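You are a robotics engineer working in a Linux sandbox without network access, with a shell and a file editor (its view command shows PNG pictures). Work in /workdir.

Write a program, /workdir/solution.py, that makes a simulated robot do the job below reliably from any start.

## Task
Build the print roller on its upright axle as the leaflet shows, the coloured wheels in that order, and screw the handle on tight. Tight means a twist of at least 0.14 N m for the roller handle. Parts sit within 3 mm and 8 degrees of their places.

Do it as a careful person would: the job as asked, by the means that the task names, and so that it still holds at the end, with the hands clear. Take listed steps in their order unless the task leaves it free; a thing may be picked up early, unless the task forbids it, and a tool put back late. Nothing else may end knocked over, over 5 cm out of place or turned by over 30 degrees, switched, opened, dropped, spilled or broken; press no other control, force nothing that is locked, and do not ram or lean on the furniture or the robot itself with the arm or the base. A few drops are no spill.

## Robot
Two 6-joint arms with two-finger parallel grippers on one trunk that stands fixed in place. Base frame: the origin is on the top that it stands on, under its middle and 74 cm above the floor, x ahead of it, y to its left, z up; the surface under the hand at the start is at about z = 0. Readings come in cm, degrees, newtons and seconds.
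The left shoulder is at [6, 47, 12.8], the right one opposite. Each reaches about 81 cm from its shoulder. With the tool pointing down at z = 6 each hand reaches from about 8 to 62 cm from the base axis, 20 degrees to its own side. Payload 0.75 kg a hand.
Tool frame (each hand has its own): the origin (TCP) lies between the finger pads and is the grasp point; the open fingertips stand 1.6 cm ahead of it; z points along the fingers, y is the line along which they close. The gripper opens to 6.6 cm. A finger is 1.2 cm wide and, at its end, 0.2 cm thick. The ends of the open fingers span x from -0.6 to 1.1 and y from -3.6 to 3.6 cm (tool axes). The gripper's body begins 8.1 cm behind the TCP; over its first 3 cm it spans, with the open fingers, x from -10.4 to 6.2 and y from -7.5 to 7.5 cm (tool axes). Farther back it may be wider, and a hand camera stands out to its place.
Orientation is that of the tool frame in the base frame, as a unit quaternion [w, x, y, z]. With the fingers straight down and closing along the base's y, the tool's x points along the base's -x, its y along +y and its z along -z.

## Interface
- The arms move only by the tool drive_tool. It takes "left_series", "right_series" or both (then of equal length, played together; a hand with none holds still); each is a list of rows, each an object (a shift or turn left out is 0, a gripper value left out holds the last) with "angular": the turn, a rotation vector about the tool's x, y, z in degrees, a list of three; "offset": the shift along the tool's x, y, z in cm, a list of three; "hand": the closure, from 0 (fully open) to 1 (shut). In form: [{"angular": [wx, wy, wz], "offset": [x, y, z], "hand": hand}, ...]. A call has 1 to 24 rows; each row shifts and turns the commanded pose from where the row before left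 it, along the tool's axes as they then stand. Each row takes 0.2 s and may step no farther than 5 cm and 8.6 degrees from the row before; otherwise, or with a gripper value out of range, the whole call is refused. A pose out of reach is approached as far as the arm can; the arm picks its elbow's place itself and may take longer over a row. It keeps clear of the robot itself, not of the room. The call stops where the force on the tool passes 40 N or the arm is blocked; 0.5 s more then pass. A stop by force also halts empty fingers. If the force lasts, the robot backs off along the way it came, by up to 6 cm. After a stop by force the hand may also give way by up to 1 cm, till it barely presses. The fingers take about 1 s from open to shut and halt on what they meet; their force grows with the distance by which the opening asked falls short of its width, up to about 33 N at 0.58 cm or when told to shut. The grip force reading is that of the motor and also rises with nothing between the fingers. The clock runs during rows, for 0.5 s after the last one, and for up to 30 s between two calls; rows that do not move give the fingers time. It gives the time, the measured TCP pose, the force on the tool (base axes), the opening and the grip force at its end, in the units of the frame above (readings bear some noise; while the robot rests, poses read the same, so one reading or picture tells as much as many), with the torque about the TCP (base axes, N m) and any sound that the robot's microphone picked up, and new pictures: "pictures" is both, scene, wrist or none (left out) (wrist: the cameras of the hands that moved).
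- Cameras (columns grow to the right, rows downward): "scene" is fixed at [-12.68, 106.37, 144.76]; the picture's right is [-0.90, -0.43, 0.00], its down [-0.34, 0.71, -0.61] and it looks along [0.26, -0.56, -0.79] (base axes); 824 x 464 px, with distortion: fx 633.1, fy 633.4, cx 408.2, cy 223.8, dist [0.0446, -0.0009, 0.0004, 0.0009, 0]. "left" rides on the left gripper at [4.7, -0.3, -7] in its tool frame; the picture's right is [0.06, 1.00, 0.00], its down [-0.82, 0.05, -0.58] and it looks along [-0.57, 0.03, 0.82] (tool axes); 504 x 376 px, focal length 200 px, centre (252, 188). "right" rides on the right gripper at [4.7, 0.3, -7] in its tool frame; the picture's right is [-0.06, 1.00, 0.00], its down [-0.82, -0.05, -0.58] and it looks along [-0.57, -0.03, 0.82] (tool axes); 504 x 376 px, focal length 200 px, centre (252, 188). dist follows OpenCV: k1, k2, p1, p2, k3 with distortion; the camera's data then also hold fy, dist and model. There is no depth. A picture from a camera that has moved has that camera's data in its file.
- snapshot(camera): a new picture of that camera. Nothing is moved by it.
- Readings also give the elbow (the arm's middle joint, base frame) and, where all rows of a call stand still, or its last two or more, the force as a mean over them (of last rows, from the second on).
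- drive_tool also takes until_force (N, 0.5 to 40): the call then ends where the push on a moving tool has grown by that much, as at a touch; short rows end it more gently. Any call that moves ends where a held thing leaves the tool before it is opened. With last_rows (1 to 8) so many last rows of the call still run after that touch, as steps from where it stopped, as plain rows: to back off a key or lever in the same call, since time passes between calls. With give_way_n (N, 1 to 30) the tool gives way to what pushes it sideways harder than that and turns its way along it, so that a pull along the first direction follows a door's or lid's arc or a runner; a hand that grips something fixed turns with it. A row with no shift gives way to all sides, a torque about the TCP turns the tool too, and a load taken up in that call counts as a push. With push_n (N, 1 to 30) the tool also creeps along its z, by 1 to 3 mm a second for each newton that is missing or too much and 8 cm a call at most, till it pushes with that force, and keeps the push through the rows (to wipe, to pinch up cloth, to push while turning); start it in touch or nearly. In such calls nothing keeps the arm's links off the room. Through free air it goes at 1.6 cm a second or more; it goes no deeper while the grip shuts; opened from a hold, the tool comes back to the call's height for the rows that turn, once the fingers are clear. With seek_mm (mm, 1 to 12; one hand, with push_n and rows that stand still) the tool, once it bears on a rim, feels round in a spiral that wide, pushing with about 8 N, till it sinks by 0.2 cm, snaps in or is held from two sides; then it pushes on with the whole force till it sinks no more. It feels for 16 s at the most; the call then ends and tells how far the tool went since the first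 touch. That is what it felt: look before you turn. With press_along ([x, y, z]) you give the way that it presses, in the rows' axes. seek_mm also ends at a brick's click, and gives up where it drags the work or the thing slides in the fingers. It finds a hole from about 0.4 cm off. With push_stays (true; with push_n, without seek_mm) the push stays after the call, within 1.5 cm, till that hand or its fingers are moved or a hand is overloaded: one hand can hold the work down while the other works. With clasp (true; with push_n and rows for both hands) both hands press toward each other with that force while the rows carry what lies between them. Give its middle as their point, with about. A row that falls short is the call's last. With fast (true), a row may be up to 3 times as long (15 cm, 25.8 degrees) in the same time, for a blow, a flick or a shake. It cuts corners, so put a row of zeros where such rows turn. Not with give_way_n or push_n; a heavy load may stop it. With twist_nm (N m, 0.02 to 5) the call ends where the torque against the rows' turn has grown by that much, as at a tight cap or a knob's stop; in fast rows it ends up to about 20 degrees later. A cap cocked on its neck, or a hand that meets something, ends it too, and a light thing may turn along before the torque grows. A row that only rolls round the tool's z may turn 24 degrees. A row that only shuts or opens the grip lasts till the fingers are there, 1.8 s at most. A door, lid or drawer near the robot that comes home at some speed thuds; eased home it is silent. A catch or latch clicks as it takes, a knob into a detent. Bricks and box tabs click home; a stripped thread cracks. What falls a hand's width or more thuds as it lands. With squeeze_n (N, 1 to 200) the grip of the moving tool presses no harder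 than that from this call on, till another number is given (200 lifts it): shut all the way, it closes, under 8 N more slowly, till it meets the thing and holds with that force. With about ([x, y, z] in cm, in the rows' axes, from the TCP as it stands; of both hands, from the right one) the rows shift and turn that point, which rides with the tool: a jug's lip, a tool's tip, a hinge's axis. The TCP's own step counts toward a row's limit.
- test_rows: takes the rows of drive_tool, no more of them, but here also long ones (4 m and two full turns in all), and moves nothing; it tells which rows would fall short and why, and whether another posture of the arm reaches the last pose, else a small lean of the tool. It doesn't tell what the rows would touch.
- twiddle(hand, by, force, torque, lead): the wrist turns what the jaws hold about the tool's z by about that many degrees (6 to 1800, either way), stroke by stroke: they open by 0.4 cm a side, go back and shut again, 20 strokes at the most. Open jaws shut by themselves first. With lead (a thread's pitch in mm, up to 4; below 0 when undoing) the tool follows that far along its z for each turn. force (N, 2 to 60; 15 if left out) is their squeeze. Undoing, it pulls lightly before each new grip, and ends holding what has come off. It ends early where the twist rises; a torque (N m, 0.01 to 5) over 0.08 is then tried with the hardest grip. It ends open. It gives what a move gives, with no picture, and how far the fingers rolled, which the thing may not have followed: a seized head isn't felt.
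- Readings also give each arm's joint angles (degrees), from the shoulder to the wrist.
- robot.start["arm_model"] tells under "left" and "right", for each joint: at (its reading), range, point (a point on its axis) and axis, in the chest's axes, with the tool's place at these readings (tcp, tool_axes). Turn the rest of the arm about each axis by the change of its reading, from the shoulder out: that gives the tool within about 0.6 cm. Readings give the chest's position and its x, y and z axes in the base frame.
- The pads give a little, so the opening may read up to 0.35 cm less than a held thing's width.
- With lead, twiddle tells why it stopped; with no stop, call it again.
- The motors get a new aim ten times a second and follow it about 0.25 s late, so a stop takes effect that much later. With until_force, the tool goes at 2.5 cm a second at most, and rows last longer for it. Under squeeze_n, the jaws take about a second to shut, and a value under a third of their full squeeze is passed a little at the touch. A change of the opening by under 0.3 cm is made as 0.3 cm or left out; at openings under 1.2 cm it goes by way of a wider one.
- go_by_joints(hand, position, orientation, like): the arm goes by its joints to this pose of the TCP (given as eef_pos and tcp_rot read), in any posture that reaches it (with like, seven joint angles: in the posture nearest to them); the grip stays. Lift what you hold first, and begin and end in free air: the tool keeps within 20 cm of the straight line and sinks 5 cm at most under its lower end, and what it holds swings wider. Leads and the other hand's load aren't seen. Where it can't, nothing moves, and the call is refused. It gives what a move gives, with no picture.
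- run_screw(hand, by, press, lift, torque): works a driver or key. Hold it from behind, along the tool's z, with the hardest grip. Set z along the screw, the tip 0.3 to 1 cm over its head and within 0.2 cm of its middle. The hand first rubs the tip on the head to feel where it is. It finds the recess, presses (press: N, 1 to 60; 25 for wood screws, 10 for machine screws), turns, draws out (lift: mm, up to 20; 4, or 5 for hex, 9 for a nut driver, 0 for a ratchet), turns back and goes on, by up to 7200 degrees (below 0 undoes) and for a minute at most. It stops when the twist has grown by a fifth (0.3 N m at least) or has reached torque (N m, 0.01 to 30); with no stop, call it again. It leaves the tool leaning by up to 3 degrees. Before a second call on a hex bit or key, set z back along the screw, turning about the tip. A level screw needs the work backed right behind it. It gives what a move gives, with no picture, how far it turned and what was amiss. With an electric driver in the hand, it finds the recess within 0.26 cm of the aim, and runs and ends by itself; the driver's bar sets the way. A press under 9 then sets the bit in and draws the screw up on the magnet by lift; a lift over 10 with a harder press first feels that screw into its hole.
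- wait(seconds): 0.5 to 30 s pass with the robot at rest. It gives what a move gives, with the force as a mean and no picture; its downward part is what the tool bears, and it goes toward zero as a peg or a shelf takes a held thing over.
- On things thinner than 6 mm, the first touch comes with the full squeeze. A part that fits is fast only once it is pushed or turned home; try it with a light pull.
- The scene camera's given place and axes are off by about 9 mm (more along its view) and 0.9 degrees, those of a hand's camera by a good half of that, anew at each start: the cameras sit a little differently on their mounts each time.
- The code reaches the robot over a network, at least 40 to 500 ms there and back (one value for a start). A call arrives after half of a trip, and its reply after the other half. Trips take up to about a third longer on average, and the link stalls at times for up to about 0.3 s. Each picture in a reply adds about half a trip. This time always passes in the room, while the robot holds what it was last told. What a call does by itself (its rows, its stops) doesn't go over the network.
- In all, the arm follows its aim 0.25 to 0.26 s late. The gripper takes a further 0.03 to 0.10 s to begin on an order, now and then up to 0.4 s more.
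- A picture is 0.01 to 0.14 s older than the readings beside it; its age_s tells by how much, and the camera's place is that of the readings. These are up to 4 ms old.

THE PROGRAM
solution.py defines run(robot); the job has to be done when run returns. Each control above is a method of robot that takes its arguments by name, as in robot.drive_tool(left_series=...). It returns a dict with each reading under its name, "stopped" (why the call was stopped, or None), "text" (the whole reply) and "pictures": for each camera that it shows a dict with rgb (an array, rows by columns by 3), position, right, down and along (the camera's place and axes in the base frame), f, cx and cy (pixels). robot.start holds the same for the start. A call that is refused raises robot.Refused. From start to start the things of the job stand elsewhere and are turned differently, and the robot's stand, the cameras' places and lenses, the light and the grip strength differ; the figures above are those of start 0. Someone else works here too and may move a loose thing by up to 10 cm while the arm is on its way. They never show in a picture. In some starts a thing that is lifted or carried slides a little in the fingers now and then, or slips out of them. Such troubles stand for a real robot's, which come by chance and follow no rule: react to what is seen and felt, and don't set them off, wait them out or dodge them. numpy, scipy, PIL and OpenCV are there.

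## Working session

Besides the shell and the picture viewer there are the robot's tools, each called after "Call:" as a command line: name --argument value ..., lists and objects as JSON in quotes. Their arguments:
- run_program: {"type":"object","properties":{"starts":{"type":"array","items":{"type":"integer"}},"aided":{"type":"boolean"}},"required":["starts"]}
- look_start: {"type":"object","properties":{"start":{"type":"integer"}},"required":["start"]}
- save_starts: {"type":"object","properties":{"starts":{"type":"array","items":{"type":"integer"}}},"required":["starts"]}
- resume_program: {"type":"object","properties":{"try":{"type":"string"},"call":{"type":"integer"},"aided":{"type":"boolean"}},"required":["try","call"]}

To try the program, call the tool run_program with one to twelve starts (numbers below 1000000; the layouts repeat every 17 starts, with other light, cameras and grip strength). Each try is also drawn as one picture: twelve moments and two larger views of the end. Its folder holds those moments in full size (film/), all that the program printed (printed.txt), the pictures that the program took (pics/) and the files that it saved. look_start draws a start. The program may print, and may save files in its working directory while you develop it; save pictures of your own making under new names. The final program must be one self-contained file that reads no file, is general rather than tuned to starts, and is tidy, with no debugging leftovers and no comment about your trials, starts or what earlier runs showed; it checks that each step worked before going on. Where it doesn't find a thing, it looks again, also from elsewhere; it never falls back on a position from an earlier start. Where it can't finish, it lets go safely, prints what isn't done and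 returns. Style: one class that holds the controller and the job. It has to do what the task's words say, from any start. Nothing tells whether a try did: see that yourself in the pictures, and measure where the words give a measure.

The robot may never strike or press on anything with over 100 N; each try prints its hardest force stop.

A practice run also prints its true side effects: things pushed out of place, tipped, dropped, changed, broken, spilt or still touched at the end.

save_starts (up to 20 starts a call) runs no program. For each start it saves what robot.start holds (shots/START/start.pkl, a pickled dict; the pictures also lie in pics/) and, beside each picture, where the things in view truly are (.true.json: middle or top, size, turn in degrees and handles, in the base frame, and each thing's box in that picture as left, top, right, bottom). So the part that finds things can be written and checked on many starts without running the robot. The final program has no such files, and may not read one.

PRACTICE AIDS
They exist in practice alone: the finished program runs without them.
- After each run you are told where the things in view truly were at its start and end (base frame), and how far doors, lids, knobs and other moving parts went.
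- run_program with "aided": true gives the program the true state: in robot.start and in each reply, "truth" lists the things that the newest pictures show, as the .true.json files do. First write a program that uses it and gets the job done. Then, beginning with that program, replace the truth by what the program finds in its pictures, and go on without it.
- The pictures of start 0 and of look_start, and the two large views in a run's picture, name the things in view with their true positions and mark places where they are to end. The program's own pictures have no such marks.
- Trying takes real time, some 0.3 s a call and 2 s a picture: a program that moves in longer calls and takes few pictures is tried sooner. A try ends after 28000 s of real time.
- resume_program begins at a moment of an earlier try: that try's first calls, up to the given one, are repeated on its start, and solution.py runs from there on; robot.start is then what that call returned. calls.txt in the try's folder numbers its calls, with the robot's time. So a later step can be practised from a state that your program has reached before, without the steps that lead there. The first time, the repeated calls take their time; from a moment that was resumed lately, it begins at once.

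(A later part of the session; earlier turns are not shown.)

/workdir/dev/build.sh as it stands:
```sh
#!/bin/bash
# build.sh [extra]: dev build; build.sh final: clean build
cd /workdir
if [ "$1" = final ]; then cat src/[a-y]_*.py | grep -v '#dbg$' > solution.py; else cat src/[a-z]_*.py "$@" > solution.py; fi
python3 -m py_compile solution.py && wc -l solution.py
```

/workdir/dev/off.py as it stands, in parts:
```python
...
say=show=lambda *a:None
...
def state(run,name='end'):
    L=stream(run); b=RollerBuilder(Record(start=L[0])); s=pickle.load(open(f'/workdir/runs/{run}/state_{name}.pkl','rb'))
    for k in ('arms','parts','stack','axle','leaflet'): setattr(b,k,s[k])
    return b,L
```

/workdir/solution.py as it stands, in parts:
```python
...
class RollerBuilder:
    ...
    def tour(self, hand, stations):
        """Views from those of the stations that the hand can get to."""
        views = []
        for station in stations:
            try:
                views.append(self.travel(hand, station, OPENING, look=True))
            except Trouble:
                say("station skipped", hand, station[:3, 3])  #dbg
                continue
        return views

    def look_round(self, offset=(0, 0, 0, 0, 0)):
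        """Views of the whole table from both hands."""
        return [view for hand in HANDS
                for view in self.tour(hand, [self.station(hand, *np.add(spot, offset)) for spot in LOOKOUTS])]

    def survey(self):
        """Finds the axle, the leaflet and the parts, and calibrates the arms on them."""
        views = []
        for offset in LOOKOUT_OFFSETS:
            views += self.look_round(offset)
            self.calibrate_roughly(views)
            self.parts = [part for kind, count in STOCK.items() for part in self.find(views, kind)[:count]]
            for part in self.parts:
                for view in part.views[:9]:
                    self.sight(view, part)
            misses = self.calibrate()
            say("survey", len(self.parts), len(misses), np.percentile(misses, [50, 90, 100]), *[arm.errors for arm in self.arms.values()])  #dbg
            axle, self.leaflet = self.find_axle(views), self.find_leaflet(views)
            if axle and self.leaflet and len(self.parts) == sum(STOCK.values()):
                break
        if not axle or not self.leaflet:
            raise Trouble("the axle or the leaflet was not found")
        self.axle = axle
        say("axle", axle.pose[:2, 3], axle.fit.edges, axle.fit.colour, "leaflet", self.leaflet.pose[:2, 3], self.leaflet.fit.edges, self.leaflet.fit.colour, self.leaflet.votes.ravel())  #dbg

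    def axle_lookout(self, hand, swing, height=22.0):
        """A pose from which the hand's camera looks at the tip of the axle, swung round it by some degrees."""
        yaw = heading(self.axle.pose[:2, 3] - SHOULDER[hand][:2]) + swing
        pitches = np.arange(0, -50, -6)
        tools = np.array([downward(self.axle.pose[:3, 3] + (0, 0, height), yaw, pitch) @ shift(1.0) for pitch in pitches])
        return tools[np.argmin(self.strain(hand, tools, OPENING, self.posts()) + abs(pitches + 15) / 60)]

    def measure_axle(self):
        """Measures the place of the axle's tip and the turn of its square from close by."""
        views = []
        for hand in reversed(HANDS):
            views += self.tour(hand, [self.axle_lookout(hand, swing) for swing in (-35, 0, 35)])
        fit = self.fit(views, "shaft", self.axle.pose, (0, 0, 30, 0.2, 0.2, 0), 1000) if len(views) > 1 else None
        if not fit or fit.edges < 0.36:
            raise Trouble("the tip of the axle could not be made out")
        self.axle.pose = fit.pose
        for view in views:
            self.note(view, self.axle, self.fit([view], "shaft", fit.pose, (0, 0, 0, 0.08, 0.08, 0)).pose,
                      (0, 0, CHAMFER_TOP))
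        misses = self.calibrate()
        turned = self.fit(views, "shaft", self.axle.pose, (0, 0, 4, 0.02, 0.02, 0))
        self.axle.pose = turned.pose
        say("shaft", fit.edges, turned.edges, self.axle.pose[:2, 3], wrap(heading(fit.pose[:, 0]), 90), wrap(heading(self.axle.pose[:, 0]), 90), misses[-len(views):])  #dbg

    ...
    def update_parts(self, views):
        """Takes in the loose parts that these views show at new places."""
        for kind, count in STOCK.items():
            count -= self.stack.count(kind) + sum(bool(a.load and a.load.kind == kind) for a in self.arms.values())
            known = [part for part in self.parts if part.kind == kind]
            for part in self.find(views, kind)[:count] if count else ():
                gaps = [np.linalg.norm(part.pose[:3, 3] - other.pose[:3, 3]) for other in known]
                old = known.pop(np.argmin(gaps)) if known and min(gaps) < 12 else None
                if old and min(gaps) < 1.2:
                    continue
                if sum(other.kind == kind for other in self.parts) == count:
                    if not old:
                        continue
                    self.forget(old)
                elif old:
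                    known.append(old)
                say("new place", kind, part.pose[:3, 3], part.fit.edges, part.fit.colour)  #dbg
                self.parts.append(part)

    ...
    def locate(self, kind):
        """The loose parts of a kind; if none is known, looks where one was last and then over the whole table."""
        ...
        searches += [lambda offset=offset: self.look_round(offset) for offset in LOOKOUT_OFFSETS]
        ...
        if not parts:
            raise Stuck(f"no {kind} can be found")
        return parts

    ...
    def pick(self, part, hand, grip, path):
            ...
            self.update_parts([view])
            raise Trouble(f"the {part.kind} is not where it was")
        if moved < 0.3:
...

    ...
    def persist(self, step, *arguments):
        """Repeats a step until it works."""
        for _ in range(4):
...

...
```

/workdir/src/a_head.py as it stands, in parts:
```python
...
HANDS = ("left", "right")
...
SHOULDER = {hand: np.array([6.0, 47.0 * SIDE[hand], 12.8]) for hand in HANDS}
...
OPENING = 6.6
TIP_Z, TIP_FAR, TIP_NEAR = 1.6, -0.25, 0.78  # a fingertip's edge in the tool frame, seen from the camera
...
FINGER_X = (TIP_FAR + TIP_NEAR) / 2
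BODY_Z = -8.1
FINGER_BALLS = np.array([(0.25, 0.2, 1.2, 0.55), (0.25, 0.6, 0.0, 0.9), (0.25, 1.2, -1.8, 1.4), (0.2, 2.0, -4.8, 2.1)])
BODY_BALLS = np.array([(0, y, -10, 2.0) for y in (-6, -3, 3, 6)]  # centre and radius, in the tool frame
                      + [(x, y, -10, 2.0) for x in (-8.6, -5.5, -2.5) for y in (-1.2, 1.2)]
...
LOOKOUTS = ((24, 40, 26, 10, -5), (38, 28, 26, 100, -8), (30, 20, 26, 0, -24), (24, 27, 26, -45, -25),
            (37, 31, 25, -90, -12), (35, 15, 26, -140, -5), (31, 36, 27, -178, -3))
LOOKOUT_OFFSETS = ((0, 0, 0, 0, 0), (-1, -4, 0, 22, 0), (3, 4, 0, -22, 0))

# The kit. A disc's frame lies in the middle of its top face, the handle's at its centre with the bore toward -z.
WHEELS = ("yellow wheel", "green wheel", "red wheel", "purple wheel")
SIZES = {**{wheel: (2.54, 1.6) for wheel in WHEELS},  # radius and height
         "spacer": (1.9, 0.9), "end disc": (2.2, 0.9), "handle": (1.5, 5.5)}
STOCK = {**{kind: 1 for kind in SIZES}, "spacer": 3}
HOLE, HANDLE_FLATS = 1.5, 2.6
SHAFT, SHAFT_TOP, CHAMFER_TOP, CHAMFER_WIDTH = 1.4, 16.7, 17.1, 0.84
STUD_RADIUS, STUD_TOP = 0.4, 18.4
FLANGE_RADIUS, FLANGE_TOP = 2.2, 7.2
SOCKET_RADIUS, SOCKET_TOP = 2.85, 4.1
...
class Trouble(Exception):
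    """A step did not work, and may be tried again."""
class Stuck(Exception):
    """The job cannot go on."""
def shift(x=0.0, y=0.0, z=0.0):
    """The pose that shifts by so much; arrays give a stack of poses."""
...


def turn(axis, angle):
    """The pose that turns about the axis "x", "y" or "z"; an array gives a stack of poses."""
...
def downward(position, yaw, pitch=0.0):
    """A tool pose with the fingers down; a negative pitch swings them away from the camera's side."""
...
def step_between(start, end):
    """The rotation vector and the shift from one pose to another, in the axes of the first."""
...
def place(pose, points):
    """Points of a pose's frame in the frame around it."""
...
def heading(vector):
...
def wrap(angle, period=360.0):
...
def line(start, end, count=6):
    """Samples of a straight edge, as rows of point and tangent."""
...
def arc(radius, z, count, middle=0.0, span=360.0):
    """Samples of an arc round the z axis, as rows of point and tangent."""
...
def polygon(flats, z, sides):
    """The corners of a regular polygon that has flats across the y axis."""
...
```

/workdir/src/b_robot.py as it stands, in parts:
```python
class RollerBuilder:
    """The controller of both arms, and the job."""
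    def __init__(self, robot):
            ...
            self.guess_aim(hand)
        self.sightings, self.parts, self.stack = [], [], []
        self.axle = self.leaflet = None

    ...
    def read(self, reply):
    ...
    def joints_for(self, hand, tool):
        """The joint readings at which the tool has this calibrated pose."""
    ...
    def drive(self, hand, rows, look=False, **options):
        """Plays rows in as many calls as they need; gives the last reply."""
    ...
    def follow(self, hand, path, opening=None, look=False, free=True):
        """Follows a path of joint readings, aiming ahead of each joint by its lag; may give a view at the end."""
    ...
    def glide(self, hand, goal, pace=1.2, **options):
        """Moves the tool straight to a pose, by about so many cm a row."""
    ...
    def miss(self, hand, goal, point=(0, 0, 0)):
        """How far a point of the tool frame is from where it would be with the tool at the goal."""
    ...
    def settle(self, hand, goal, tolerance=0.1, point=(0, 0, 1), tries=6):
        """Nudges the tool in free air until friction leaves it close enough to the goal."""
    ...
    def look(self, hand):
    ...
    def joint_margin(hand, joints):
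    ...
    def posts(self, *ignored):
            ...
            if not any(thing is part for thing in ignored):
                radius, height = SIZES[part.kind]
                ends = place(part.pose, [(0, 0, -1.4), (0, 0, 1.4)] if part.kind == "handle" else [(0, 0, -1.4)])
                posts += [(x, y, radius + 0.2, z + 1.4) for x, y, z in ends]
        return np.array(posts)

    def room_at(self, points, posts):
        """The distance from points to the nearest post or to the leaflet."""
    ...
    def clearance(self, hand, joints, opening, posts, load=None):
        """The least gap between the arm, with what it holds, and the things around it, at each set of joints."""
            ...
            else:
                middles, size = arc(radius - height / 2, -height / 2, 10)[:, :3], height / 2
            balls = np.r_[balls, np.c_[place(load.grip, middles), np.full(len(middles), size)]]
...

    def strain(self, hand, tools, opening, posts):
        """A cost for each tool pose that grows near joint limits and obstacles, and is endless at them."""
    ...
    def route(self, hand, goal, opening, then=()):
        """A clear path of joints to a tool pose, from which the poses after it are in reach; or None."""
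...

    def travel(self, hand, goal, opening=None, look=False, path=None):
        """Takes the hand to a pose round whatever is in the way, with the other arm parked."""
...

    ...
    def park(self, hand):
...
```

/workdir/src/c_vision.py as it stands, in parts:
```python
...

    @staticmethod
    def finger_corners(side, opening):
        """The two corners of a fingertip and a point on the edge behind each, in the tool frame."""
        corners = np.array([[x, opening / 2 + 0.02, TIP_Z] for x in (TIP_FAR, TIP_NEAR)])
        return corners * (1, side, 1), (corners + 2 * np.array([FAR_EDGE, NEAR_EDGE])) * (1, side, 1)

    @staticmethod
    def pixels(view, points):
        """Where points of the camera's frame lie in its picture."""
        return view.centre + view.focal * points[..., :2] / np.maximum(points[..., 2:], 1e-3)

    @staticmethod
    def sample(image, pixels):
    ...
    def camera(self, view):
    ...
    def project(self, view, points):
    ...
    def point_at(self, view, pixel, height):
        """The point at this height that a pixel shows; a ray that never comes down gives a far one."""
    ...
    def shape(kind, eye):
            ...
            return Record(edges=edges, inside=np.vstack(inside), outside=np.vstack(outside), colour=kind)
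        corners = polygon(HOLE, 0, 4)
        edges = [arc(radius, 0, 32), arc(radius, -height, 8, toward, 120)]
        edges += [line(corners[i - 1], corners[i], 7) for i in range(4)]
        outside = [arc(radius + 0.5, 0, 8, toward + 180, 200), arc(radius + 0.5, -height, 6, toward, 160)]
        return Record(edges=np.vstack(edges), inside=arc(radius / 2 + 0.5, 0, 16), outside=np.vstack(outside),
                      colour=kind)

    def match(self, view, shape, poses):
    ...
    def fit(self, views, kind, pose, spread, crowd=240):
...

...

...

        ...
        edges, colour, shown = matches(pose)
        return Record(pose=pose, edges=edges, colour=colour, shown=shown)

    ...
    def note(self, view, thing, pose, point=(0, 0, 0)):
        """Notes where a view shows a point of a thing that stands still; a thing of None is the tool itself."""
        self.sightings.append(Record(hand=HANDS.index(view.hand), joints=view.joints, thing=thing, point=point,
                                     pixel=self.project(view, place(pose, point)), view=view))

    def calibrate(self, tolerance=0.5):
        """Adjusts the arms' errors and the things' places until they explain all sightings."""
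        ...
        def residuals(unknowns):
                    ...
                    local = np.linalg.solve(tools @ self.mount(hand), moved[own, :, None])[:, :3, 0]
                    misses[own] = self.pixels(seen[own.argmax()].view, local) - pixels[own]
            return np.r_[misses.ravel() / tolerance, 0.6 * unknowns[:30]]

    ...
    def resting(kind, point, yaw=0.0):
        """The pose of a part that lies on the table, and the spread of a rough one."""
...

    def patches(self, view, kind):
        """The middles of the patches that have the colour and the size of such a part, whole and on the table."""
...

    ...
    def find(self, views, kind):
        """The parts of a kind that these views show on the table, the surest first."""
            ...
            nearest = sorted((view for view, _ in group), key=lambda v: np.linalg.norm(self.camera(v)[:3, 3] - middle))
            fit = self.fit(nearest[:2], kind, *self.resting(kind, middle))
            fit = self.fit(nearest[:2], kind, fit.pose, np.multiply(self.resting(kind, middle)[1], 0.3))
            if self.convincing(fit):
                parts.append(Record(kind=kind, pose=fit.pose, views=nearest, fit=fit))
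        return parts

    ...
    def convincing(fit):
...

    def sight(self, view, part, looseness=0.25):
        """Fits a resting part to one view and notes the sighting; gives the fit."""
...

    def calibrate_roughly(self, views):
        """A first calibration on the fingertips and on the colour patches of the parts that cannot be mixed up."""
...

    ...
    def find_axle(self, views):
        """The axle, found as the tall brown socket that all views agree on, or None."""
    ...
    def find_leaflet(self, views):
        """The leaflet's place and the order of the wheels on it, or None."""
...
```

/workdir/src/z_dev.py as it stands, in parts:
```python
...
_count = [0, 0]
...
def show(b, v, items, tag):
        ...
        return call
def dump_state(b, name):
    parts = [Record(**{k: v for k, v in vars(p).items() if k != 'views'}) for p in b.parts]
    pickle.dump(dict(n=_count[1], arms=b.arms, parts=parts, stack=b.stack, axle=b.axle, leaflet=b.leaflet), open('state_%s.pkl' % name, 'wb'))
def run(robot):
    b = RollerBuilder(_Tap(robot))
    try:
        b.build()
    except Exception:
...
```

View /tmp/a.png

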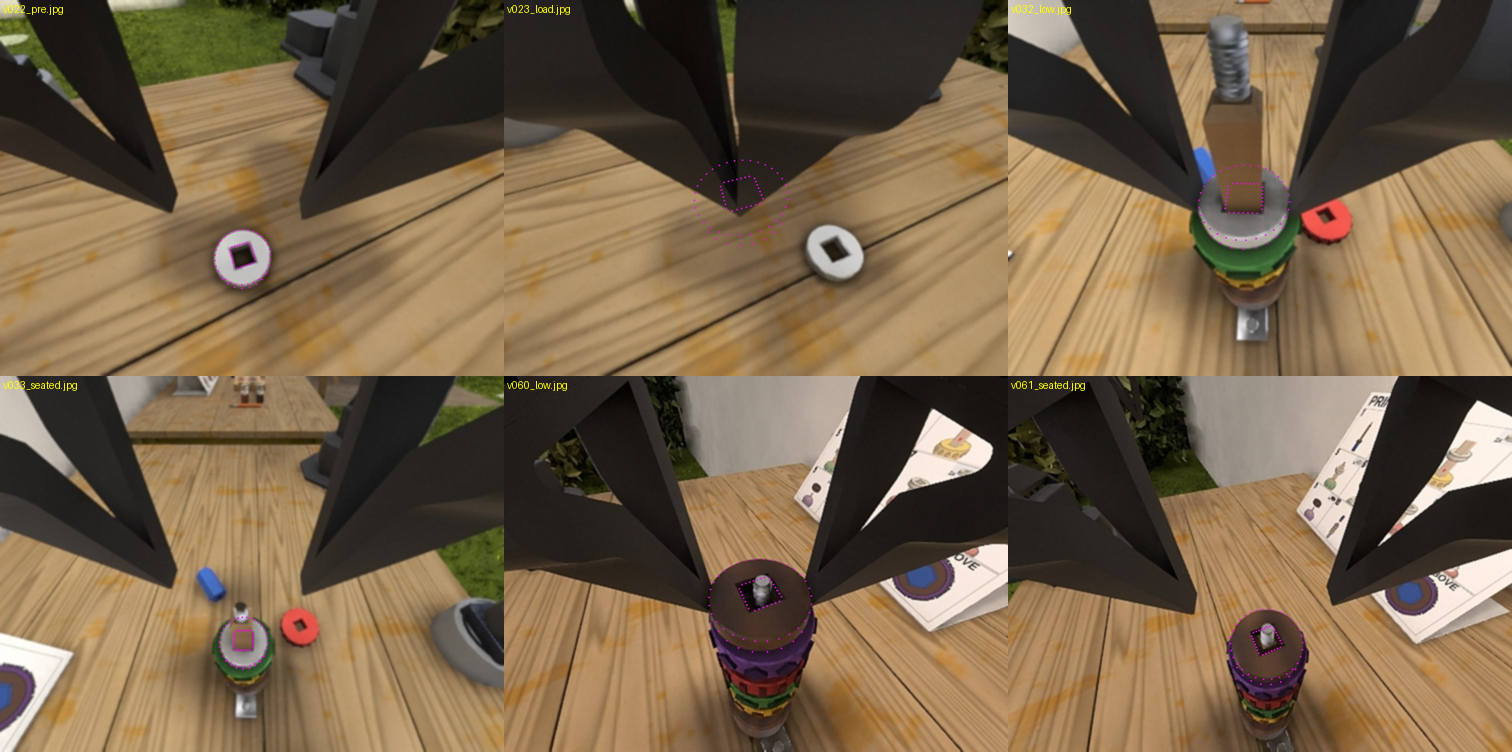

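```bash
cd /workdir; cp -r src /tmp/src_007; python3 - <<'E'
import re
def sub(f,a,b,n=1):
    s=open(f).read(); assert s.count(a)>=1,(f,a); open(f,'w').write(s.replace(a,b) if n==0 else s.replace(a,b,n))
A,B,C='src/a_head.py','src/b_robot.py','src/c_vision.py'
sub(A,"# The kit. A disc's frame lies in the middle of its top face, the handle's at its centre with the bore toward -z.",
      "# The kit. A part's frame lies at its centre, with z along its axis; the handle's bore opens toward -z.")
sub(A,"HOLE, HANDLE_FLATS = 1.5, 2.6\n","HOLE, HANDLE_FLATS = 1.5, 2.6\nHANDLE_OVERLAP = 2.8  # how far the fingers reach down the handle to turn it\nRELAY_COST = 1.6  # of setting a part down and taking it anew, against the strain of a pose\n")
sub(A,"BODY_Z = -8.1\n","BODY_Z = -8.1\nCAMERA_AXIS = np.array([-0.57, 0.0, 0.82])\n")
sub(B,"self.sightings, self.parts, self.stack = [], [], []\n","self.sightings, self.parts, self.stack, self.last_seen = [], [], [], {}\n")
sub(B,'''                radius, height = SIZES[part.kind]
                ends = place(part.pose, [(0, 0, -1.4), (0, 0, 1.4)] if part.kind == "handle" else [(0, 0, -1.4)])
                posts += [(x, y, radius + 0.2, z + 1.4) for x, y, z in ends]
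''','''                middles = place(part.pose, [(0, 0, -1.4), (0, 0, 1.4)] if part.kind == "handle" else [(0, 0, 0)])
                posts += [(x, y, SIZES[part.kind][0] + 0.2, 2 * part.pose[2, 3]) for x, y, _ in middles]
''')
sub(B,"arc(radius - height / 2, -height / 2, 10)[:, :3], height / 2","arc(radius - height / 2, 0, 10)[:, :3], height / 2")
sub(C,'''        corners = polygon(HOLE, 0, 4)
        edges = [arc(radius, 0, 32), arc(radius, -height, 8, toward, 120)]
        edges += [line(corners[i - 1], corners[i], 7) for i in range(4)]
        outside = [arc(radius + 0.5, 0, 8, toward + 180, 200), arc(radius + 0.5, -height, 6, toward, 160)]
        return Record(edges=np.vstack(edges), inside=arc(radius / 2 + 0.5, 0, 16), outside=np.vstack(outside),
                      colour=kind)
''','''        top = height / 2
        corners = polygon(HOLE, top, 4)
        edges = [arc(radius, top, 32), arc(radius, -top, 8, toward, 120)]
        edges += [line(corners[i - 1], corners[i], 7) for i in range(4)]
        outside = [arc(radius + 0.5, top, 8, toward + 180, 200), arc(radius + 0.5, -top, 6, toward, 160)]
        return Record(edges=np.vstack(edges), inside=arc(radius / 2 + 0.5, top, 16), outside=np.vstack(outside),
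                      colour=kind)
''')
sub(C,'''        return Record(pose=pose, edges=edges, colour=colour, shown=shown)''','''        return Record(pose=pose, edges=edges, colour=colour, shown=shown, score=edges + 0.4 * colour)''')
sub(C,"pixel=self.project(view, place(pose, point)), view=view))","pixel=self.project(view, place(pose, point)),\n                                     lens=Record(focal=view.focal, centre=view.centre)))")
sub(C,"seen[own.argmax()].view","seen[own.argmax()].lens")
s=open(C).read()
a=s.index("    @staticmethod\n    def resting(");b=s.index("    def patches(")
s=s[:a]+'''    @staticmethod
    def rest_poses(kind):
        """The poses in which a part can rest on the table, over the origin."""
        upright = shift(z=SIZES[kind][1] / 2)
        return [upright, shift(z=HANDLE_FLATS / 2) @ turn("x", 90)] if kind == "handle" else [upright]

    def fit_resting(self, views, kind, pose, looseness):
        """Fits a part that can only turn and shift on the table."""
        up = np.round(abs(pose[2, :3]))
        return self.fit(views, kind, pose, looseness * np.r_[40 * up, 0.4 * (1 - up)])

'''+s[b:]
a=s.index("            fit = self.fit(nearest[:2], kind, *self.resting");b=s.index("            if self.convincing(fit):\n                parts.append")
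s=s[:a]+'''            pixel = self.project(nearest[0], middle)
            poses = [shift(*self.point_at(nearest[0], pixel, rest[2, 3])[:2]) @ rest for rest in self.rest_poses(kind)]
            fit = max((self.fit_resting(nearest[:2], kind, pose, 1.1) for pose in poses), key=lambda fit: fit.score)
            fit = self.fit_resting(nearest[:2], kind, fit.pose, 0.3)
'''+s[b:]
a=s.index("    def sight(");b=s.index("    def calibrate_roughly(")
s=s[:a]+'''    def sight(self, view, part):
        """Notes a resting part in one view, if that shows it well."""
        fit = self.fit_resting([view], part.kind, part.pose, 0.25)
        if self.convincing(fit) and fit.shown > 0.8:
            self.note(view, part, fit.pose)

'''+s[b:]
open(C,'w').write(s)
E
cat > src/d_job.py <<'E'

    # ---- Looking round ----

    def tour(self, hand, stations):
        """Views from those of the stations that the hand can get to."""
        views = []
        for station in stations:
            self.park(HANDS[hand == "left"])
            path = self.route(hand, station, OPENING)
            if path is not None:
                views.append(self.travel(hand, path, OPENING))
            else: say("station skipped", hand, station[:3, 3])  #dbg
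        return views

    def look_round(self, offset):
        """Views of the whole table from both hands."""
        return [view for hand in HANDS
                for view in self.tour(hand, [self.station(hand, *np.add(spot, offset)) for spot in LOOKOUTS])]

    def look_at(self, point, yaws, pitches, distance):
        """A list with one view of a point, in one of these directions and rather in an early one; or an empty list."""
        tools = np.array([downward(point, yaw, pitch) for yaw, pitch in product(yaws, pitches)])
        tools = tools @ shift(*-distance * CAMERA_AXIS)
        costs = np.array([self.strain(hand, tools, OPENING, self.posts()) + 0.2 * self.arms[hand].parked
                          for hand in HANDS]) + np.linspace(0, 1, len(tools))
        for number, index in self.cheapest(costs, 4):
            views = self.tour(HANDS[number], [tools[index]])
            if views:
                return views
        return []

    @staticmethod
    def cheapest(costs, count):
        """The places of the lowest finite costs in a table."""
        order = np.argsort(costs, axis=None)[:count]
        return [np.unravel_index(index, costs.shape) for index in order if np.isfinite(costs.flat[index])]

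    def survey(self):
        """Finds the axle, the leaflet and the parts, and calibrates the arms on them."""
        views = []
        for offset in LOOKOUT_OFFSETS:
            views += self.look_round(offset)
            self.calibrate_roughly(views)
            self.parts = [part for kind, count in STOCK.items() for part in self.find(views, kind)[:count]]
            for part in self.parts:
                for view in vars(part).pop("views")[:9]:
                    self.sight(view, part)
            self.calibrate()
            say("survey", len(self.parts), len(self.sightings), *[arm.errors for arm in self.arms.values()])  #dbg
            axle, self.leaflet = self.find_axle(views), self.find_leaflet(views)
            if axle and self.leaflet and len(self.parts) == sum(STOCK.values()):
                break
        if not axle or not self.leaflet:
            raise Stuck("the axle or the leaflet cannot be found")
        self.axle = axle
        say("axle", axle.pose[:2, 3], axle.fit.edges, axle.fit.colour, "leaflet", self.leaflet.pose[:2, 3], self.leaflet.fit.edges, self.leaflet.fit.colour, self.leaflet.votes.ravel())  #dbg

    def axle_lookout(self, hand, swing):
        """A pose from which the hand's camera looks at the tip of the axle, swung round it by some degrees."""
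        yaw, pitches = heading(self.axle.pose[:2, 3] - SHOULDER[hand][:2]) + swing, np.arange(0, -50, -6)
        tools = np.array([downward(self.axle.pose[:3, 3] + (0, 0, 22), yaw, pitch) for pitch in pitches]) @ shift(1.0)
        costs = self.strain(hand, tools, OPENING, self.posts()) + abs(pitches + 15) / 60
        return [tools[index] for index in self.cheapest(costs, 1)]

    def measure_axle(self):
        """Measures the place of the axle's tip and the turn of its square from close by."""
        views, swings = [], np.array([-35, 0, 35]) + self.random.uniform(-8, 8)
        for hand in reversed(HANDS):
            views += self.tour(hand, [tool for swing in swings for tool in self.axle_lookout(hand, swing)])
        fit = self.fit(views, "shaft", self.axle.pose, (0, 0, 30, 0.2, 0.2, 0), 1000) if len(views) > 1 else None
        if not fit or fit.edges < 0.36:
            raise Trouble("the tip of the axle could not be made out")
        self.axle.pose = fit.pose
        for view in views:
            seen = self.fit([view], "shaft", fit.pose, (0, 0, 0, 0.08, 0.08, 0))
            self.note(view, self.axle, seen.pose, (0, 0, CHAMFER_TOP))
        self.calibrate()
        self.axle.pose = self.fit(views, "shaft", self.axle.pose, (0, 0, 4, 0.02, 0.02, 0)).pose
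        say("shaft", len(views), fit.edges, self.axle.pose[:2, 3], wrap(heading(fit.pose[:, 0]), 90), wrap(heading(self.axle.pose[:, 0]), 90))  #dbg

    def stack_top(self):
        return FLANGE_TOP + sum(SIZES[kind][1] for kind in self.stack)

    def loose(self, kind):
        return [part for part in self.parts if part.kind == kind]

    def forget(self, part):
        self.parts = [other for other in self.parts if other is not part]
        self.last_seen[part.kind] = part.pose[:3, 3]

    def update_parts(self, views):
        """Takes in the loose parts that these views show at new places."""
        for kind, count in STOCK.items():
            count -= self.stack.count(kind)
            for part in self.find(views, kind)[:count] if count else ():
                known = sorted(self.loose(kind), key=lambda other: np.linalg.norm((other.pose - part.pose)[:2, 3]))
                gap = np.linalg.norm((known[0].pose - part.pose)[:2, 3]) if known else np.inf
                if len(known) == count and 1.2 < gap < 12:
                    self.forget(known[0])
                if len(self.loose(kind)) < count and gap > 1.2:
                    say("new place", kind, part.pose[:3, 3], part.fit.edges, part.fit.colour)  #dbg
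                    self.parts.append(Record(kind=kind, pose=part.pose))

    def locate(self, kind):
        """Looks for a part until one is known: first where it was last seen, then over the whole table."""
        for yaw in (45, -75, 165) if kind in self.last_seen else ():
            if not self.loose(kind):
                point = self.last_seen[kind] * (1, 1, 0)
                self.update_parts(self.look_at(point, yaw + np.array([0, 25, -25, 50, -50]), (5, -10), 22))
        for offset in LOOKOUT_OFFSETS:
            if not self.loose(kind):
                self.update_parts(self.look_round(offset))
        if not self.loose(kind):
            raise Stuck(f"no {kind} can be found")

    def confirm(self, view, part):
        """The pose of a part in a close view; if it is not where it was, takes in what the view shows instead."""
        fit = self.fit_resting([view], part.kind, part.pose, 0.4)
        moved = np.linalg.norm((fit.pose - part.pose)[:2, 3])
        say("confirm", part.kind, fit.edges, fit.colour, fit.shown, "moved", step_between(part.pose, fit.pose)); show(self, view, [(part.kind, fit.pose)], "pre")  #dbg
        if not self.convincing(fit) or moved > 0.8:
            self.forget(part)
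            self.update_parts([view])
            raise Trouble(f"the {part.kind} is not where it was")
        return fit.pose

    def find_bore(self, part):
        """Looks at an end of the loose handle, and turns its frame so that the bore opens toward -z."""
        height, lying = SIZES["handle"][1], part.pose[2, 3] < 2
        for end in (-1, 1, -1):
            if lying:
                yaws = heading(-end * part.pose[:, 2]) + np.array([0, 15, -15, 30, -30])
                views = self.look_at(place(part.pose, (0, 0, end * height / 2)), yaws, (-20, -8), 8)
            else:
                views = self.look_at(part.pose[:3, 3] + (0, 0, height / 2), range(-90, 270, 30), (0, -12), 6)
            for view in views:
                pose = self.confirm(view, part)
                facing = np.sign((np.linalg.inv(pose) @ self.camera(view))[2, 3])
                middle, ring = (self.sample(view.rgb, self.project(view, place(pose, spots[:, :3]))).mean()
                                for spots in (arc(0.15, facing * height / 2, 8), arc(0.8, facing * height / 2, 16)))
                say("bore", facing, middle, ring, middle / ring)  #dbg
                if not 0.7 < middle / ring < 0.88:
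                    bore = facing if middle / ring < 0.8 else -facing
                    part.pose = pose @ turn("y", 0 if bore < 0 else 180)
                    return
        raise Trouble("the handle's bore could not be made out")

    # ---- Choosing grips ----

    @staticmethod
    def opening_for(kind):
        return min(OPENING, 2 * SIZES[kind][0] + 1.7)

    @staticmethod
    def grips_on(kind, pose):
        """Ways to hold a part that rests like this, as its poses in the tool frame."""
        level, middle = pose[2, 3], pose[:3, 3]
        if kind != "handle":
            ways = product(heading(pose[:, 0]) + np.arange(0, 360, 10), (-4, -13, -22, -31, -40))
        elif level < 2:
            ways = product(heading(pose[:, 2]) + np.array([0, 180]), (-47, -30, -15, 0, 15, 32, 36, 40))
            middle = place(pose, (0, 0, 0.6))
        elif pose[2, 2] < 0:
            ways = product(heading(pose[:, 0]) + np.arange(0, 360, 60), (-52, 43))
        else:
            depth = TIP_Z - HANDLE_OVERLAP + SIZES[kind][1] / 2
            return shift(z=depth) @ turn("x", 180) @ turn("z", np.arange(0, 360, 60))
        tools = []
        for yaw, pitch in ways:
            tilt = np.radians(abs(pitch))
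            tip = level / 4.5 + (TIP_NEAR - FINGER_X) * np.sin(tilt)  # just above the table
            pad = max(level, tip + 0.25)
            depth = min(1.0, (pad - tip) / np.cos(tilt))
            tools.append(downward((*middle[:2], pad), yaw, pitch) @ shift(-FINGER_X, 0, depth - TIP_Z))
        return np.linalg.inv(tools) @ pose

    @staticmethod
    def stance(grips):
        """The pitch that the tool has when the part it holds is upright."""
        return np.degrees(np.arctan2(grips[..., 0, 2], -grips[..., 2, 2]))

    def table_costs(self, hand, kind, tools, posts):
        """The cost of coming down to these tool poses."""
        return np.max([self.strain(hand, shift(z=z) @ tools, self.opening_for(kind), posts) for z in (0, 3, 7)], axis=0)

    def mounting_costs(self, hand, kind, grips):
        """The cost of putting a part on the axle, for each of its turns there and each grip."""
        turns = np.arange(0, 360, 30 if kind == "handle" else 90)
        seats = self.axle.pose @ turn("z", turns)[:, None] @ np.linalg.inv(grips)
        costs = np.max([self.strain(hand, shift(z=level + SIZES[kind][1] / 2) @ seats, self.opening_for(kind),
                                    self.posts(self.axle))
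                        for level in (STUD_TOP + 2.0, max(self.stack_top(), 9.5))], axis=0)
        if kind == "handle":
            twist = self.joints_for(hand, shift(z=STUD_TOP) @ seats)[..., 5]
            straight = (abs(self.stance(grips)) < 4) & (abs(grips[:, 0, 3]) < 0.3) & (grips[:, 2, 3] < 2.6)
            return turns, np.where(straight, costs / 2 + (twist / 120) ** 2, np.inf)
        return turns, costs + (self.stance(grips) / 45) ** 2

    def prospects(self, hand, kind, grips):
        """The cost of what is left to do with each grip: the mounting itself, or setting the part down first."""
        standable = (self.stance(grips) > -60) & (self.stance(grips) < 45)
        return np.minimum(self.mounting_costs(hand, kind, grips)[1].min(axis=0),
                          np.where(standable, 1, 2.5) * RELAY_COST + (self.stance(grips) * standable / 90) ** 2)

    # ---- Taking and setting down ----

    def take(self, kind):
        """Picks up a part of this kind with the hand and the grip that promise best; gives the hand."""
        self.locate(kind)
        parts = self.loose(kind)
        if kind == "handle":
            self.find_bore(parts[0])
        grips = self.grips_on(kind, parts[0].pose)
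        tools = np.array([part.pose for part in parts])[:, None] @ np.linalg.inv(grips)
        costs = np.array([[self.table_costs(hand, kind, tools[number], self.posts(part))
                           for number, part in enumerate(parts)] + self.prospects(hand, kind, grips) for hand in HANDS])
        for _ in range(8):
            for side, number, index in self.cheapest(costs, 1):
                hand, tool = HANDS[side], tools[number, index]
                self.park(HANDS[1 - side])
                path = self.route(hand, shift(z=7) @ tool, OPENING, then=[tool])
                if path is not None:
                    say("TAKE", kind, parts[number].pose[:3, 3], hand, "cost", costs[side, number, index], "joints", self.joints_for(hand, tool), "pitch", np.degrees(np.arcsin(tool[2, 0])))  #dbg
                    self.pick(hand, parts[number], grips[index], path)
                    return hand
                costs[side, number, np.linalg.norm(step_between(grips[index], grips)[:, :3], axis=1) < 18] = np.inf
        self.forget(parts[0])
        raise Trouble(f"there is no way to take the {kind}")

    def pick(self, hand, part, grip, path):
        """Comes down on a part, looking twice that it is still there, then grips and lifts it."""
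        arm, to_tool = self.arms[hand], np.linalg.inv(grip)
        view = self.travel(hand, path, self.opening_for(part.kind))
        pose = self.confirm(view, part)
        if np.linalg.norm((pose - part.pose)[:2, 3]) < 0.3:
            self.note(view, part, pose)
            self.calibrate()
            pose = self.confirm(view, part)
        part = self.replace(part, pose)
        hover = 2 * pose[2, 3] + 0.7 - place(pose @ to_tool, (FINGER_X, 0, TIP_Z))[2]
        pose = self.confirm(self.glide(hand, shift(z=hover) @ pose @ to_tool, look=True), part)
        self.forget(part)
        tool = pose @ to_tool
        self.glide(hand, shift(z=0.1) @ tool, 0.5, free=False)
        if self.miss(hand, tool)[2] > 0.7:
            raise Trouble(f"the fingers met something over the {part.kind}")
        self.settle(hand, tool, 0.12, tries=3)
        self.grip(hand, 0)
        say("gripped", arm.opening, self.miss(hand, tool))  #dbg
        arm.load = Record(kind=part.kind, grip=np.linalg.inv(self.tool(hand)) @ pose)
        if not self.holding(hand):
            raise Trouble(f"the fingers missed the {part.kind}")
        self.check_load(self.glide(hand, shift(z=7) @ tool, look=True))

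    def replace(self, part, pose):
        self.forget(part)
        self.parts.append(Record(kind=part.kind, pose=pose))
        return self.parts[-1]

    def holding(self, hand):
        """Whether the fingers stand as far apart as their load is wide."""
        arm = self.arms[hand]
        return arm.load is not None and -0.9 < arm.opening - 2 * SIZES[arm.load.kind][0] < 0.4

    def check_load(self, view):
        """Measures how the part lies in the fingers; gives whether it lies as before."""
        load, tool = self.arms[view.hand].load, self.tool(view.hand, view.joints)
        near, fit = (np.repeat((3, 0.15), 3), tool @ load.grip)
        fit = self.fit([view], load.kind, fit, near, 600)
        slid = self.fit([view], load.kind, tool @ load.grip, 3.5 * near, 3000)
        slid = self.fit([view], load.kind, slid.pose, near, 600)
        say("load", fit.edges, fit.colour, fit.shown, "change", step_between(tool @ load.grip, fit.pose), "wide", slid.score - fit.score, step_between(tool @ load.grip, slid.pose))  #dbg
        if slid.score > fit.score + 0.03:
            fit = slid
        show(self, view, [(load.kind, fit.pose)], "load")  #dbg
        if not self.holding(view.hand) or fit.edges < 0.4 or fit.colour < 0.55:
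            load.doubts = getattr(load, "doubts", 0) + 1
            raise Trouble(f"the {load.kind} does not lie well in the fingers")
        change = step_between(tool @ load.grip, fit.pose)
        load.grip = np.linalg.inv(tool) @ fit.pose
        return np.linalg.norm(change[:3]) < 4.5 and np.linalg.norm(change[3:]) < 0.22

    def set_down(self, hand):
        """Puts the held part on a free spot, resting in the way from which it is best taken again."""
        load, posts = self.arms[hand].load, self.posts()
        spots = place(self.axle.pose, np.vstack([arc(radius, 0, radius)[:, :3] for radius in (12, 16, 20, 24)]))
        spots = spots[(spots[:, 0] > 12) & (self.room_at(spots, posts) > 5.5)]
        places = (shift(*spots.T)[:, None] @ turn("z", np.arange(0, 360, 30))).reshape(-1, 4, 4)
        poses, costs = [], []
        for rest in self.rest_poses(load.kind):
            if load.kind == "handle" and rest[2, 3] < 2:
                rest = rest @ turn("z", 60 * np.round((heading(load.grip[1]) % 180) / -60))
            for roll in (0, 180) if rest[2, 3] < 2 and load.kind == "handle" else (0,):
                here = places @ rest @ turn("z", roll)
                cost = self.table_costs(hand, load.kind, here @ np.linalg.inv(load.grip), posts)
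                here, cost = here[np.isfinite(cost)], cost[np.isfinite(cost)]
                if len(here):
                    grips = self.grips_on(load.kind, rest @ turn("z", roll))
                    grips = grips[::1 if load.kind == "handle" else 13]
                    later = [self.table_costs(other, load.kind, here @ np.linalg.inv(grip), posts) + prospect
                             for other in HANDS
                             for grip, prospect in zip(grips, self.prospects(other, load.kind, grips))]
                    poses += list(here)
                    costs += list(cost + np.min(later, axis=0))
        for index, in self.cheapest(np.array(costs), 12):
            pose = poses[index]
            tool = pose @ np.linalg.inv(load.grip)
            path = self.route(hand, shift(z=5) @ tool, self.arms[hand].opening, then=[tool])
            if path is not None:
                break
        else:
            raise Trouble(f"there is no place to set the {load.kind} down")
        say("SET DOWN", load.kind, pose[:3, 3], "cost", costs[index], "joints", self.joints_for(hand, tool), "pitch", np.degrees(np.arcsin(tool[2, 0])))  #dbg
        self.check_load(self.travel(hand, path))
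        tool = pose @ np.linalg.inv(load.grip)
        self.glide(hand, shift(z=1) @ tool)
        self.glide(hand, shift(z=-0.25) @ tool, 0.3, free=False)
        self.grip(hand, self.opening_for(load.kind))
        self.arms[hand].load = None
        self.parts.append(Record(kind=load.kind, pose=pose))
        view = self.glide(hand, shift(z=7) @ tool, look=True)
        self.parts[-1].pose = self.confirm(view, self.parts[-1])

    def fetch(self, kind):
        """Gets a part into a hand, held so that it can go on the axle; gives the hand."""
        for _ in range(5):
            hand = next((hand for hand in HANDS if self.arms[hand].load), None) or self.take(kind)
            load = self.arms[hand].load
            turns, costs = self.mounting_costs(hand, kind, load.grip[None])
            say("mounting", costs.min(), self.stance(load.grip), load.grip[:3, 3])  #dbg
            if costs.min() < RELAY_COST + 1.0:
                load.turn = turns[np.argmin(costs)]
                return hand
            self.set_down(hand)
        raise Trouble(f"the {kind} cannot be brought to the axle")

    # ---- Mounting ----

    def seat(self, load, level, twist=0.0):
        """The tool pose that holds a part on the axle with its underside at this level."""
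        middle = shift(z=level + SIZES[load.kind][1] / 2) @ turn("z", load.turn + twist)
        return self.axle.pose @ middle @ np.linalg.inv(load.grip)

    def level(self, hand, load):
        """The level of the held part's underside."""
        return (self.tool(hand) @ load.grip)[2, 3] - SIZES[load.kind][1] / 2

    def line_up(self, hand):
        """Brings the held part just over the stud, and makes sure of how it lies in the fingers there."""
        load = self.arms[hand].load
        path = self.route(hand, self.seat(load, STUD_TOP + 2.0), self.arms[hand].opening)
        if path is None:
            raise Trouble(f"there is no clear way to the axle for the {load.kind}")
        self.check_load(self.travel(hand, path))
        for _ in range(3):
            self.glide(hand, self.seat(load, STUD_TOP + 0.5), 0.6)
            self.settle(hand, self.seat(load, STUD_TOP + 0.5), 0.12, load.grip[:3, 3])
            if self.check_load(self.look(hand)):
                return
        raise Trouble(f"the {load.kind} keeps sliding in the fingers")

    def enter_square(self, hand, load):
        """Presses the disc lightly on the tip of the square shaft, and turns it to and fro until it slides on."""
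        for twist in (0, 5, -5, 10, -10, 0):
            self.glide(hand, self.seat(load, SHAFT_TOP - 1.0, twist), 0.25, free=False)
            say("enter", twist, self.level(hand, load), self.miss(hand, self.seat(load, SHAFT_TOP - 1.0, twist), load.grip[:3, 3]))  #dbg
            if self.level(hand, load) < SHAFT_TOP - 0.45:
                load.turn += twist
                return
        raise Trouble(f"the {load.kind} does not slide on the shaft")

    def add_disc(self, kind):
        """Threads a disc on the square shaft, lets it down on the stack and looks that it lies there."""
        hand, height = self.fetch(kind), SIZES[kind][1]
        load = self.arms[hand].load
        self.line_up(hand)
        self.glide(hand, self.seat(load, CHAMFER_TOP + 0.3), 0.3, free=False)
        if self.level(hand, load) > STUD_TOP - 0.45:
            raise Trouble(f"the {kind} does not go over the stud")
        self.settle(hand, self.seat(load, CHAMFER_TOP + 0.3), 0.1, load.grip[:3, 3], 3)
        self.enter_square(hand, load)
        stud = place(np.linalg.inv(self.seat(load, 0)) @ self.axle.pose, (0, 0, STUD_TOP))
        lowest = max(self.stack_top() + 0.1, (BODY_Z + 0.6 - stud[2]) / -self.seat(load, 0)[2, 2])
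        if lowest < SHAFT_TOP - 1.0:
            self.glide(hand, self.seat(load, lowest), 0.6, free=False)
        say("lowest", lowest, self.stack_top(), self.level(hand, load))  #dbg
        self.grip(hand, self.opening_for(kind))
        self.arms[hand].load = None
        view = self.glide(hand, self.seat(load, STUD_TOP + 2.0), look=True)
        seat = self.axle.pose @ shift(z=self.stack_top() + height / 2)
        fit = self.fit([view], kind, seat, (0, 0, 0, 0.05, 0.05, 0.4))
        say("SEATED", kind, fit.edges, fit.colour, step_between(seat, fit.pose)); show(self, view, [(kind, fit.pose)], "seated")  #dbg
        self.stack.append(kind)

    def add_handle(self):
        hand = self.fetch("handle")
        self.line_up(hand)
        dump_state(self, 'over')  #dbg

    # ---- The job ----

    def recover(self):
        """After a mishap: drops the idea of a load that is gone, and lifts the hands clear of everything."""
        for hand, arm in self.arms.items():
            if arm.parked:
                continue
            self.drive(hand, [{}] * 6)
            if arm.load and not self.holding(hand):
                self.last_seen[arm.load.kind], arm.load = self.tool(hand)[:3, 3], None
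            if not arm.load and arm.opening < 4.5:
                self.grip(hand, 4.7)
            lifted = shift(z=np.arange(0, 16.0)) @ self.tool(hand)
            joints, posts = self.joints_for(hand, lifted), np.r_[self.posts(), [(0, 0, 200, 3.0)]]
            room = np.minimum(1.5, self.clearance(hand, joints, arm.opening, posts, arm.load))
            lift = np.argmax(np.where(self.joint_margin(hand, joints) > -3, room, -np.inf))
            if lift:
                self.glide(hand, lifted[lift], 0.6, free=False)

    def persist(self, step, *arguments):
        """Repeats a step until it works."""
        for attempt in range(7):
            try:
                if attempt:
                    self.recover()
                return step(*arguments)
            except Trouble as trouble:
                reason = str(trouble)
                say("TROUBLE", trouble)  #dbg
        raise Stuck(reason)

    def build(self):
        self.persist(self.survey)
        self.persist(self.measure_axle)
        dump_state(self, 'axle')  #dbg
        for wheel in self.leaflet.wheels:
            self.persist(self.add_disc, wheel)
            self.persist(self.add_disc, "end disc" if wheel == self.leaflet.wheels[-1] else "spacer")
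        dump_state(self, 'discs')  #dbg
        self.persist(self.add_handle)


def run(robot):
    RollerBuilder(robot).build()
E
python3 - <<'E'
def sub(f,a,b):
    s=open(f).read(); assert a in s,(f,a); open(f,'w').write(s.replace(a,b,1))
B='/workdir/src/b_robot.py'
s=open(B).read()
a=s.index("    def travel(");b=s.index("    @staticmethod\n    def station(")
s=s[:a]+'''    def travel(self, hand, path, opening=None):
        """Follows a route and gives a view from its end."""
        self.arms[hand].parked = False
        return self.follow(hand, path, opening, look=True)

'''+s[b:]
open(B,'w').write(s)
Z='/workdir/src/z_dev.py'
s=open(Z).read()
a=s.index("def dump_state");b=s.index("def run(robot)")
s=s[:a]+'''def dump_state(b, name):
    pickle.dump(dict({k: v for k, v in vars(b).items() if k != 'robot'}, n=_count[1]), open('state_%s.pkl' % name, 'wb'))
def job(b):
    b.build()
'''+s[b:].replace("b.build()","job(b)")
open(Z,'w').write(s)
E
cat > dev/resume.py <<'E'
"""resume.py RUN STATE jobfile: builds a dev solution that restores the state and runs job(b) of jobfile"""
import sys,base64,pickle,subprocess
run,name,job=sys.argv[1:4]
raw=open(f'/workdir/runs/{run}/state_{name}.pkl','rb').read()
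n=pickle.loads(raw)['n']
open('/tmp/extra.py','w').write(open(job).read().replace('def job(b)','def _job(b)')+f'''
def job(b):
    import base64
    s = pickle.loads(base64.b64decode({base64.b64encode(raw)!r}))
    _count[1] = s.pop('n')
    vars(b).update(s)
    _job(b)
''')
subprocess.run(['/workdir/dev/build.sh','/tmp/extra.py']); print('resume at call',n)
E
sed -i "s/for k in ('arms','parts','stack','axle','leaflet'): setattr(b,k,s\[k\])/vars(b).update(s)/" dev/off.py
tail -5 runs/007_start0/calls.txt | cut -c1-200; grep -c . runs/007_start0/calls.txt; grep -c test_rows runs/007_start0/calls.txt; dev/build.sh
```

```text
283 542.9 s drive_tool
284 544.5 s drive_tool
285 544.9 s test_rows
286 550.5 s drive_tool
287 554.2 s drive_tool
287
46
1258 solution.py
```

```bash
cd /workdir; cat > /tmp/t.py <<'E'
exec(open('/workdir/dev/off.py').read())
b,L=state('007_start0'); b.read([o for o in L if 'left_eef_pos' in o][-1])
p=b.parts[0]; print(len(b.parts),p.kind,p.pose)
for pose in (p.pose,p.pose@turn('y',180), shift(36,-12,2.75)):
    t=time.process_time()
    g=b.grips_on('handle',pose); tools=pose@np.linalg.inv(g)
    print('stance',b.stance(g)); print('z',tools[:,2,3])
    for h in HANDS: print(h,b.prospects(h,'handle',g),b.table_costs(h,'handle',tools,b.posts(p)))
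    print(time.process_time()-t)
E
python3 /tmp/t.py
cat > /tmp/job1.py <<'E'
def job(b):
    b.calibrate = lambda *a: None
    b.persist(b.add_handle)
E
python3 dev/resume.py 007_start0 end /tmp/job1.py
```

```text
1 handle [[ 0.84  0.    0.55 36.08]
 [ 0.55  0.   -0.84 -9.43]
 [-0.    1.    0.    1.3 ]
 [ 0.    0.    0.    1.  ]]
stance [-137. -120. -105.  -90.  -75.  -58.  -54.  -50.   43.   60.   75.   90.  105.  122.  126.  130.]
z [1.95 2.06 2.04 1.9  1.9  1.78 1.73 1.68 1.95 2.06 2.04 1.9  1.9  1.78 1.73 1.68]
left [4.   4.   4.   4.   4.   2.02 1.96 1.91 1.83 4.   4.   4.   4.   4.   4.   4.  ] [inf inf inf inf inf inf inf inf inf inf inf inf inf inf inf inf]
right [4.   4.   4.   4.   4.   2.02 1.96 1.91 1.83 4.   4.   4.   4.   4.   4.   4.  ] [ inf  inf 0.03 0.   0.04 0.18 0.22 0.35 0.37 0.16 0.04 1.12  inf  inf  inf  inf]
0.03822468099999998
stance [-137. -120. -105.  -90.  -75.  -58.  -54.  -50.   43.   60.   75.   90.  105.  122.  126.  130.]
z [1.95 2.06 2.04 1.9  1.9  1.78 1.73 1.68 1.95 2.06 2.04 1.9  1.9  1.78 1.73 1.68]
left [4.   4.   4.   4.   4.   2.02 1.96 1.91 1.83 4.   4.   4.   4.   4.   4.   4.  ] [inf inf inf inf inf inf inf inf inf inf inf inf inf inf inf inf]
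right [4.   4.   4.   4.   4.   2.02 1.96 1.91 1.83 4.   4.   4.   4.   4.   4.   4.  ] [0.37 0.16 0.05  inf  inf  inf  inf  inf  inf  inf 0.4  0.   0.04 0.18 0.22 0.36]
0.03823400500000007
stance [0. 0. 0. 0. 0. 0.]
z [4.3 4.3 4.3 4.3 4.3 4.3]
left [0.15 0.15 0.15 0.15 0.15 0.15] [inf inf inf inf inf inf]
right [1.6 1.6 1.6 1.6 1.6 1.6] [0.   0.   0.   0.   0.   0.89]
0.02044199999999985
1268 solution.py
resume at call 287
```

Call:
resume_program --try "007_start0" --call 287

```text
start 0: the program crashed; ended at 554 s after 0 calls; force stops 1, the hardest at 44 N; side effects: none; picture: runs/008_start0/film.png
truly, at the start (base frame, cm): dot print wheel middle [44.9, 6.3, 0.8], turned 152.0 degrees; spacer middle [41.6, 25.5, 0.5], turned -69.0 degrees; leaf print wheel middle [29.6, 38.0, 0.8], turned -53.0 degrees; spacer middle [26.3, 17.6, 0.5], turned 174.0 degrees; bar print wheel middle [23.6, -2.3, 0.8], turned -66.0 degrees; spacer middle [26.6, 25.5, 0.5], turned -61.0 degrees; diamond print wheel middle [43.8, 16.3, 0.8], turned -66.0 degrees; end disc middle [17.7, -16.6, 0.5], turned 27.0 degrees; roller handle middle [36.9, -9.1, 1.3], turned -56.0 degrees; roller axle middle [31.0, 3.0, 9.6], turned -90.0 degrees; leaflet middle [66.2, 20.8, 13.3], turned -97.0 degrees
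truly, at the end (base frame, cm): dot print wheel middle [31.1, 3.0, 7.9], turned 89.0 degrees; spacer middle [31.1, 3.0, 11.6], turned -92.0 degrees; leaf print wheel middle [31.1, 3.0, 10.4], turned -1.0 degrees; spacer middle [31.0, 3.0, 14.1], turned -91.0 degrees; bar print wheel middle [31.1, 3.0, 12.9], turned -92.0 degrees; spacer middle [31.1, 3.0, 9.1], turned -91.0 degrees; diamond print wheel middle [31.1, 3.0, 15.3], turned -90.0 degrees; end disc middle [31.0, 3.0, 16.6], turned -92.0 degrees; roller handle middle [36.9, -9.1, 1.3], turned -56.0 degrees
Traceback (most recent call last):
  File "solution.py", line 1252, in run
    b = RollerBuilder(_Tap(robot))
  File "solution.py", line 198, in __init__
    picture = robot.start["pictures"][hand]
              ~~~~~~~~~~~~~~~~~~~~~~~^^^^^^
KeyError: 'left'
```

```bash
cd /workdir; d=$(ls -d runs/* | tail -1); echo $d; grep -v -e follow -e nudge $d/out.txt | cut -c1-260 | tail -75; ls $d
```

```text
runs/008_start0
calls.txt
film
film.png
log.pkl
printed.txt
solution.pygrep: runs/008_start0/out.txt: No such file or directory
```

```bash
cd /workdir; cat > dev/resume.py <<'E'
"""resume.py RUN STATE jobfile: builds a dev solution that restores the state and runs job(b) of jobfile"""
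import sys,base64,pickle,subprocess
run,name,job=sys.argv[1:4]
raw=open(f'/workdir/runs/{run}/state_{name}.pkl','rb').read()
n=pickle.loads(raw)['n']
open('/tmp/extra.py','w').write(open(job).read().replace('def job(b)','def _job(b)')+f'''
def _init(b, robot):
    import base64
    b.robot = robot; b.random = np.random.default_rng(1); b.sightings = []; b.last_seen = {{}}
    s = pickle.loads(base64.b64decode({base64.b64encode(raw)!r}))
    _count[1] = s.pop('n')
    vars(b).update(s)
RollerBuilder.__init__ = _init
job = _job
''')
subprocess.run(['/workdir/dev/build.sh','/tmp/extra.py']); print('resume at call',n)
E
cat > dev/out.sh <<'E'
#!/bin/bash
# out.sh [n] [dir]
cd /workdir; d=${2:-$(ls -d runs/* | tail -1)}; echo $d; grep -v -e ' follow ' -e nudge -e '^left_' -e '^right_' -e '^chest' $d/out.txt | cut -c1-${W:-230} | tail -${1:-70}
E
chmod +x dev/out.sh; python3 dev/resume.py 007_start0 end /tmp/job1.py
```

```text
1270 solution.py
resume at call 287
```

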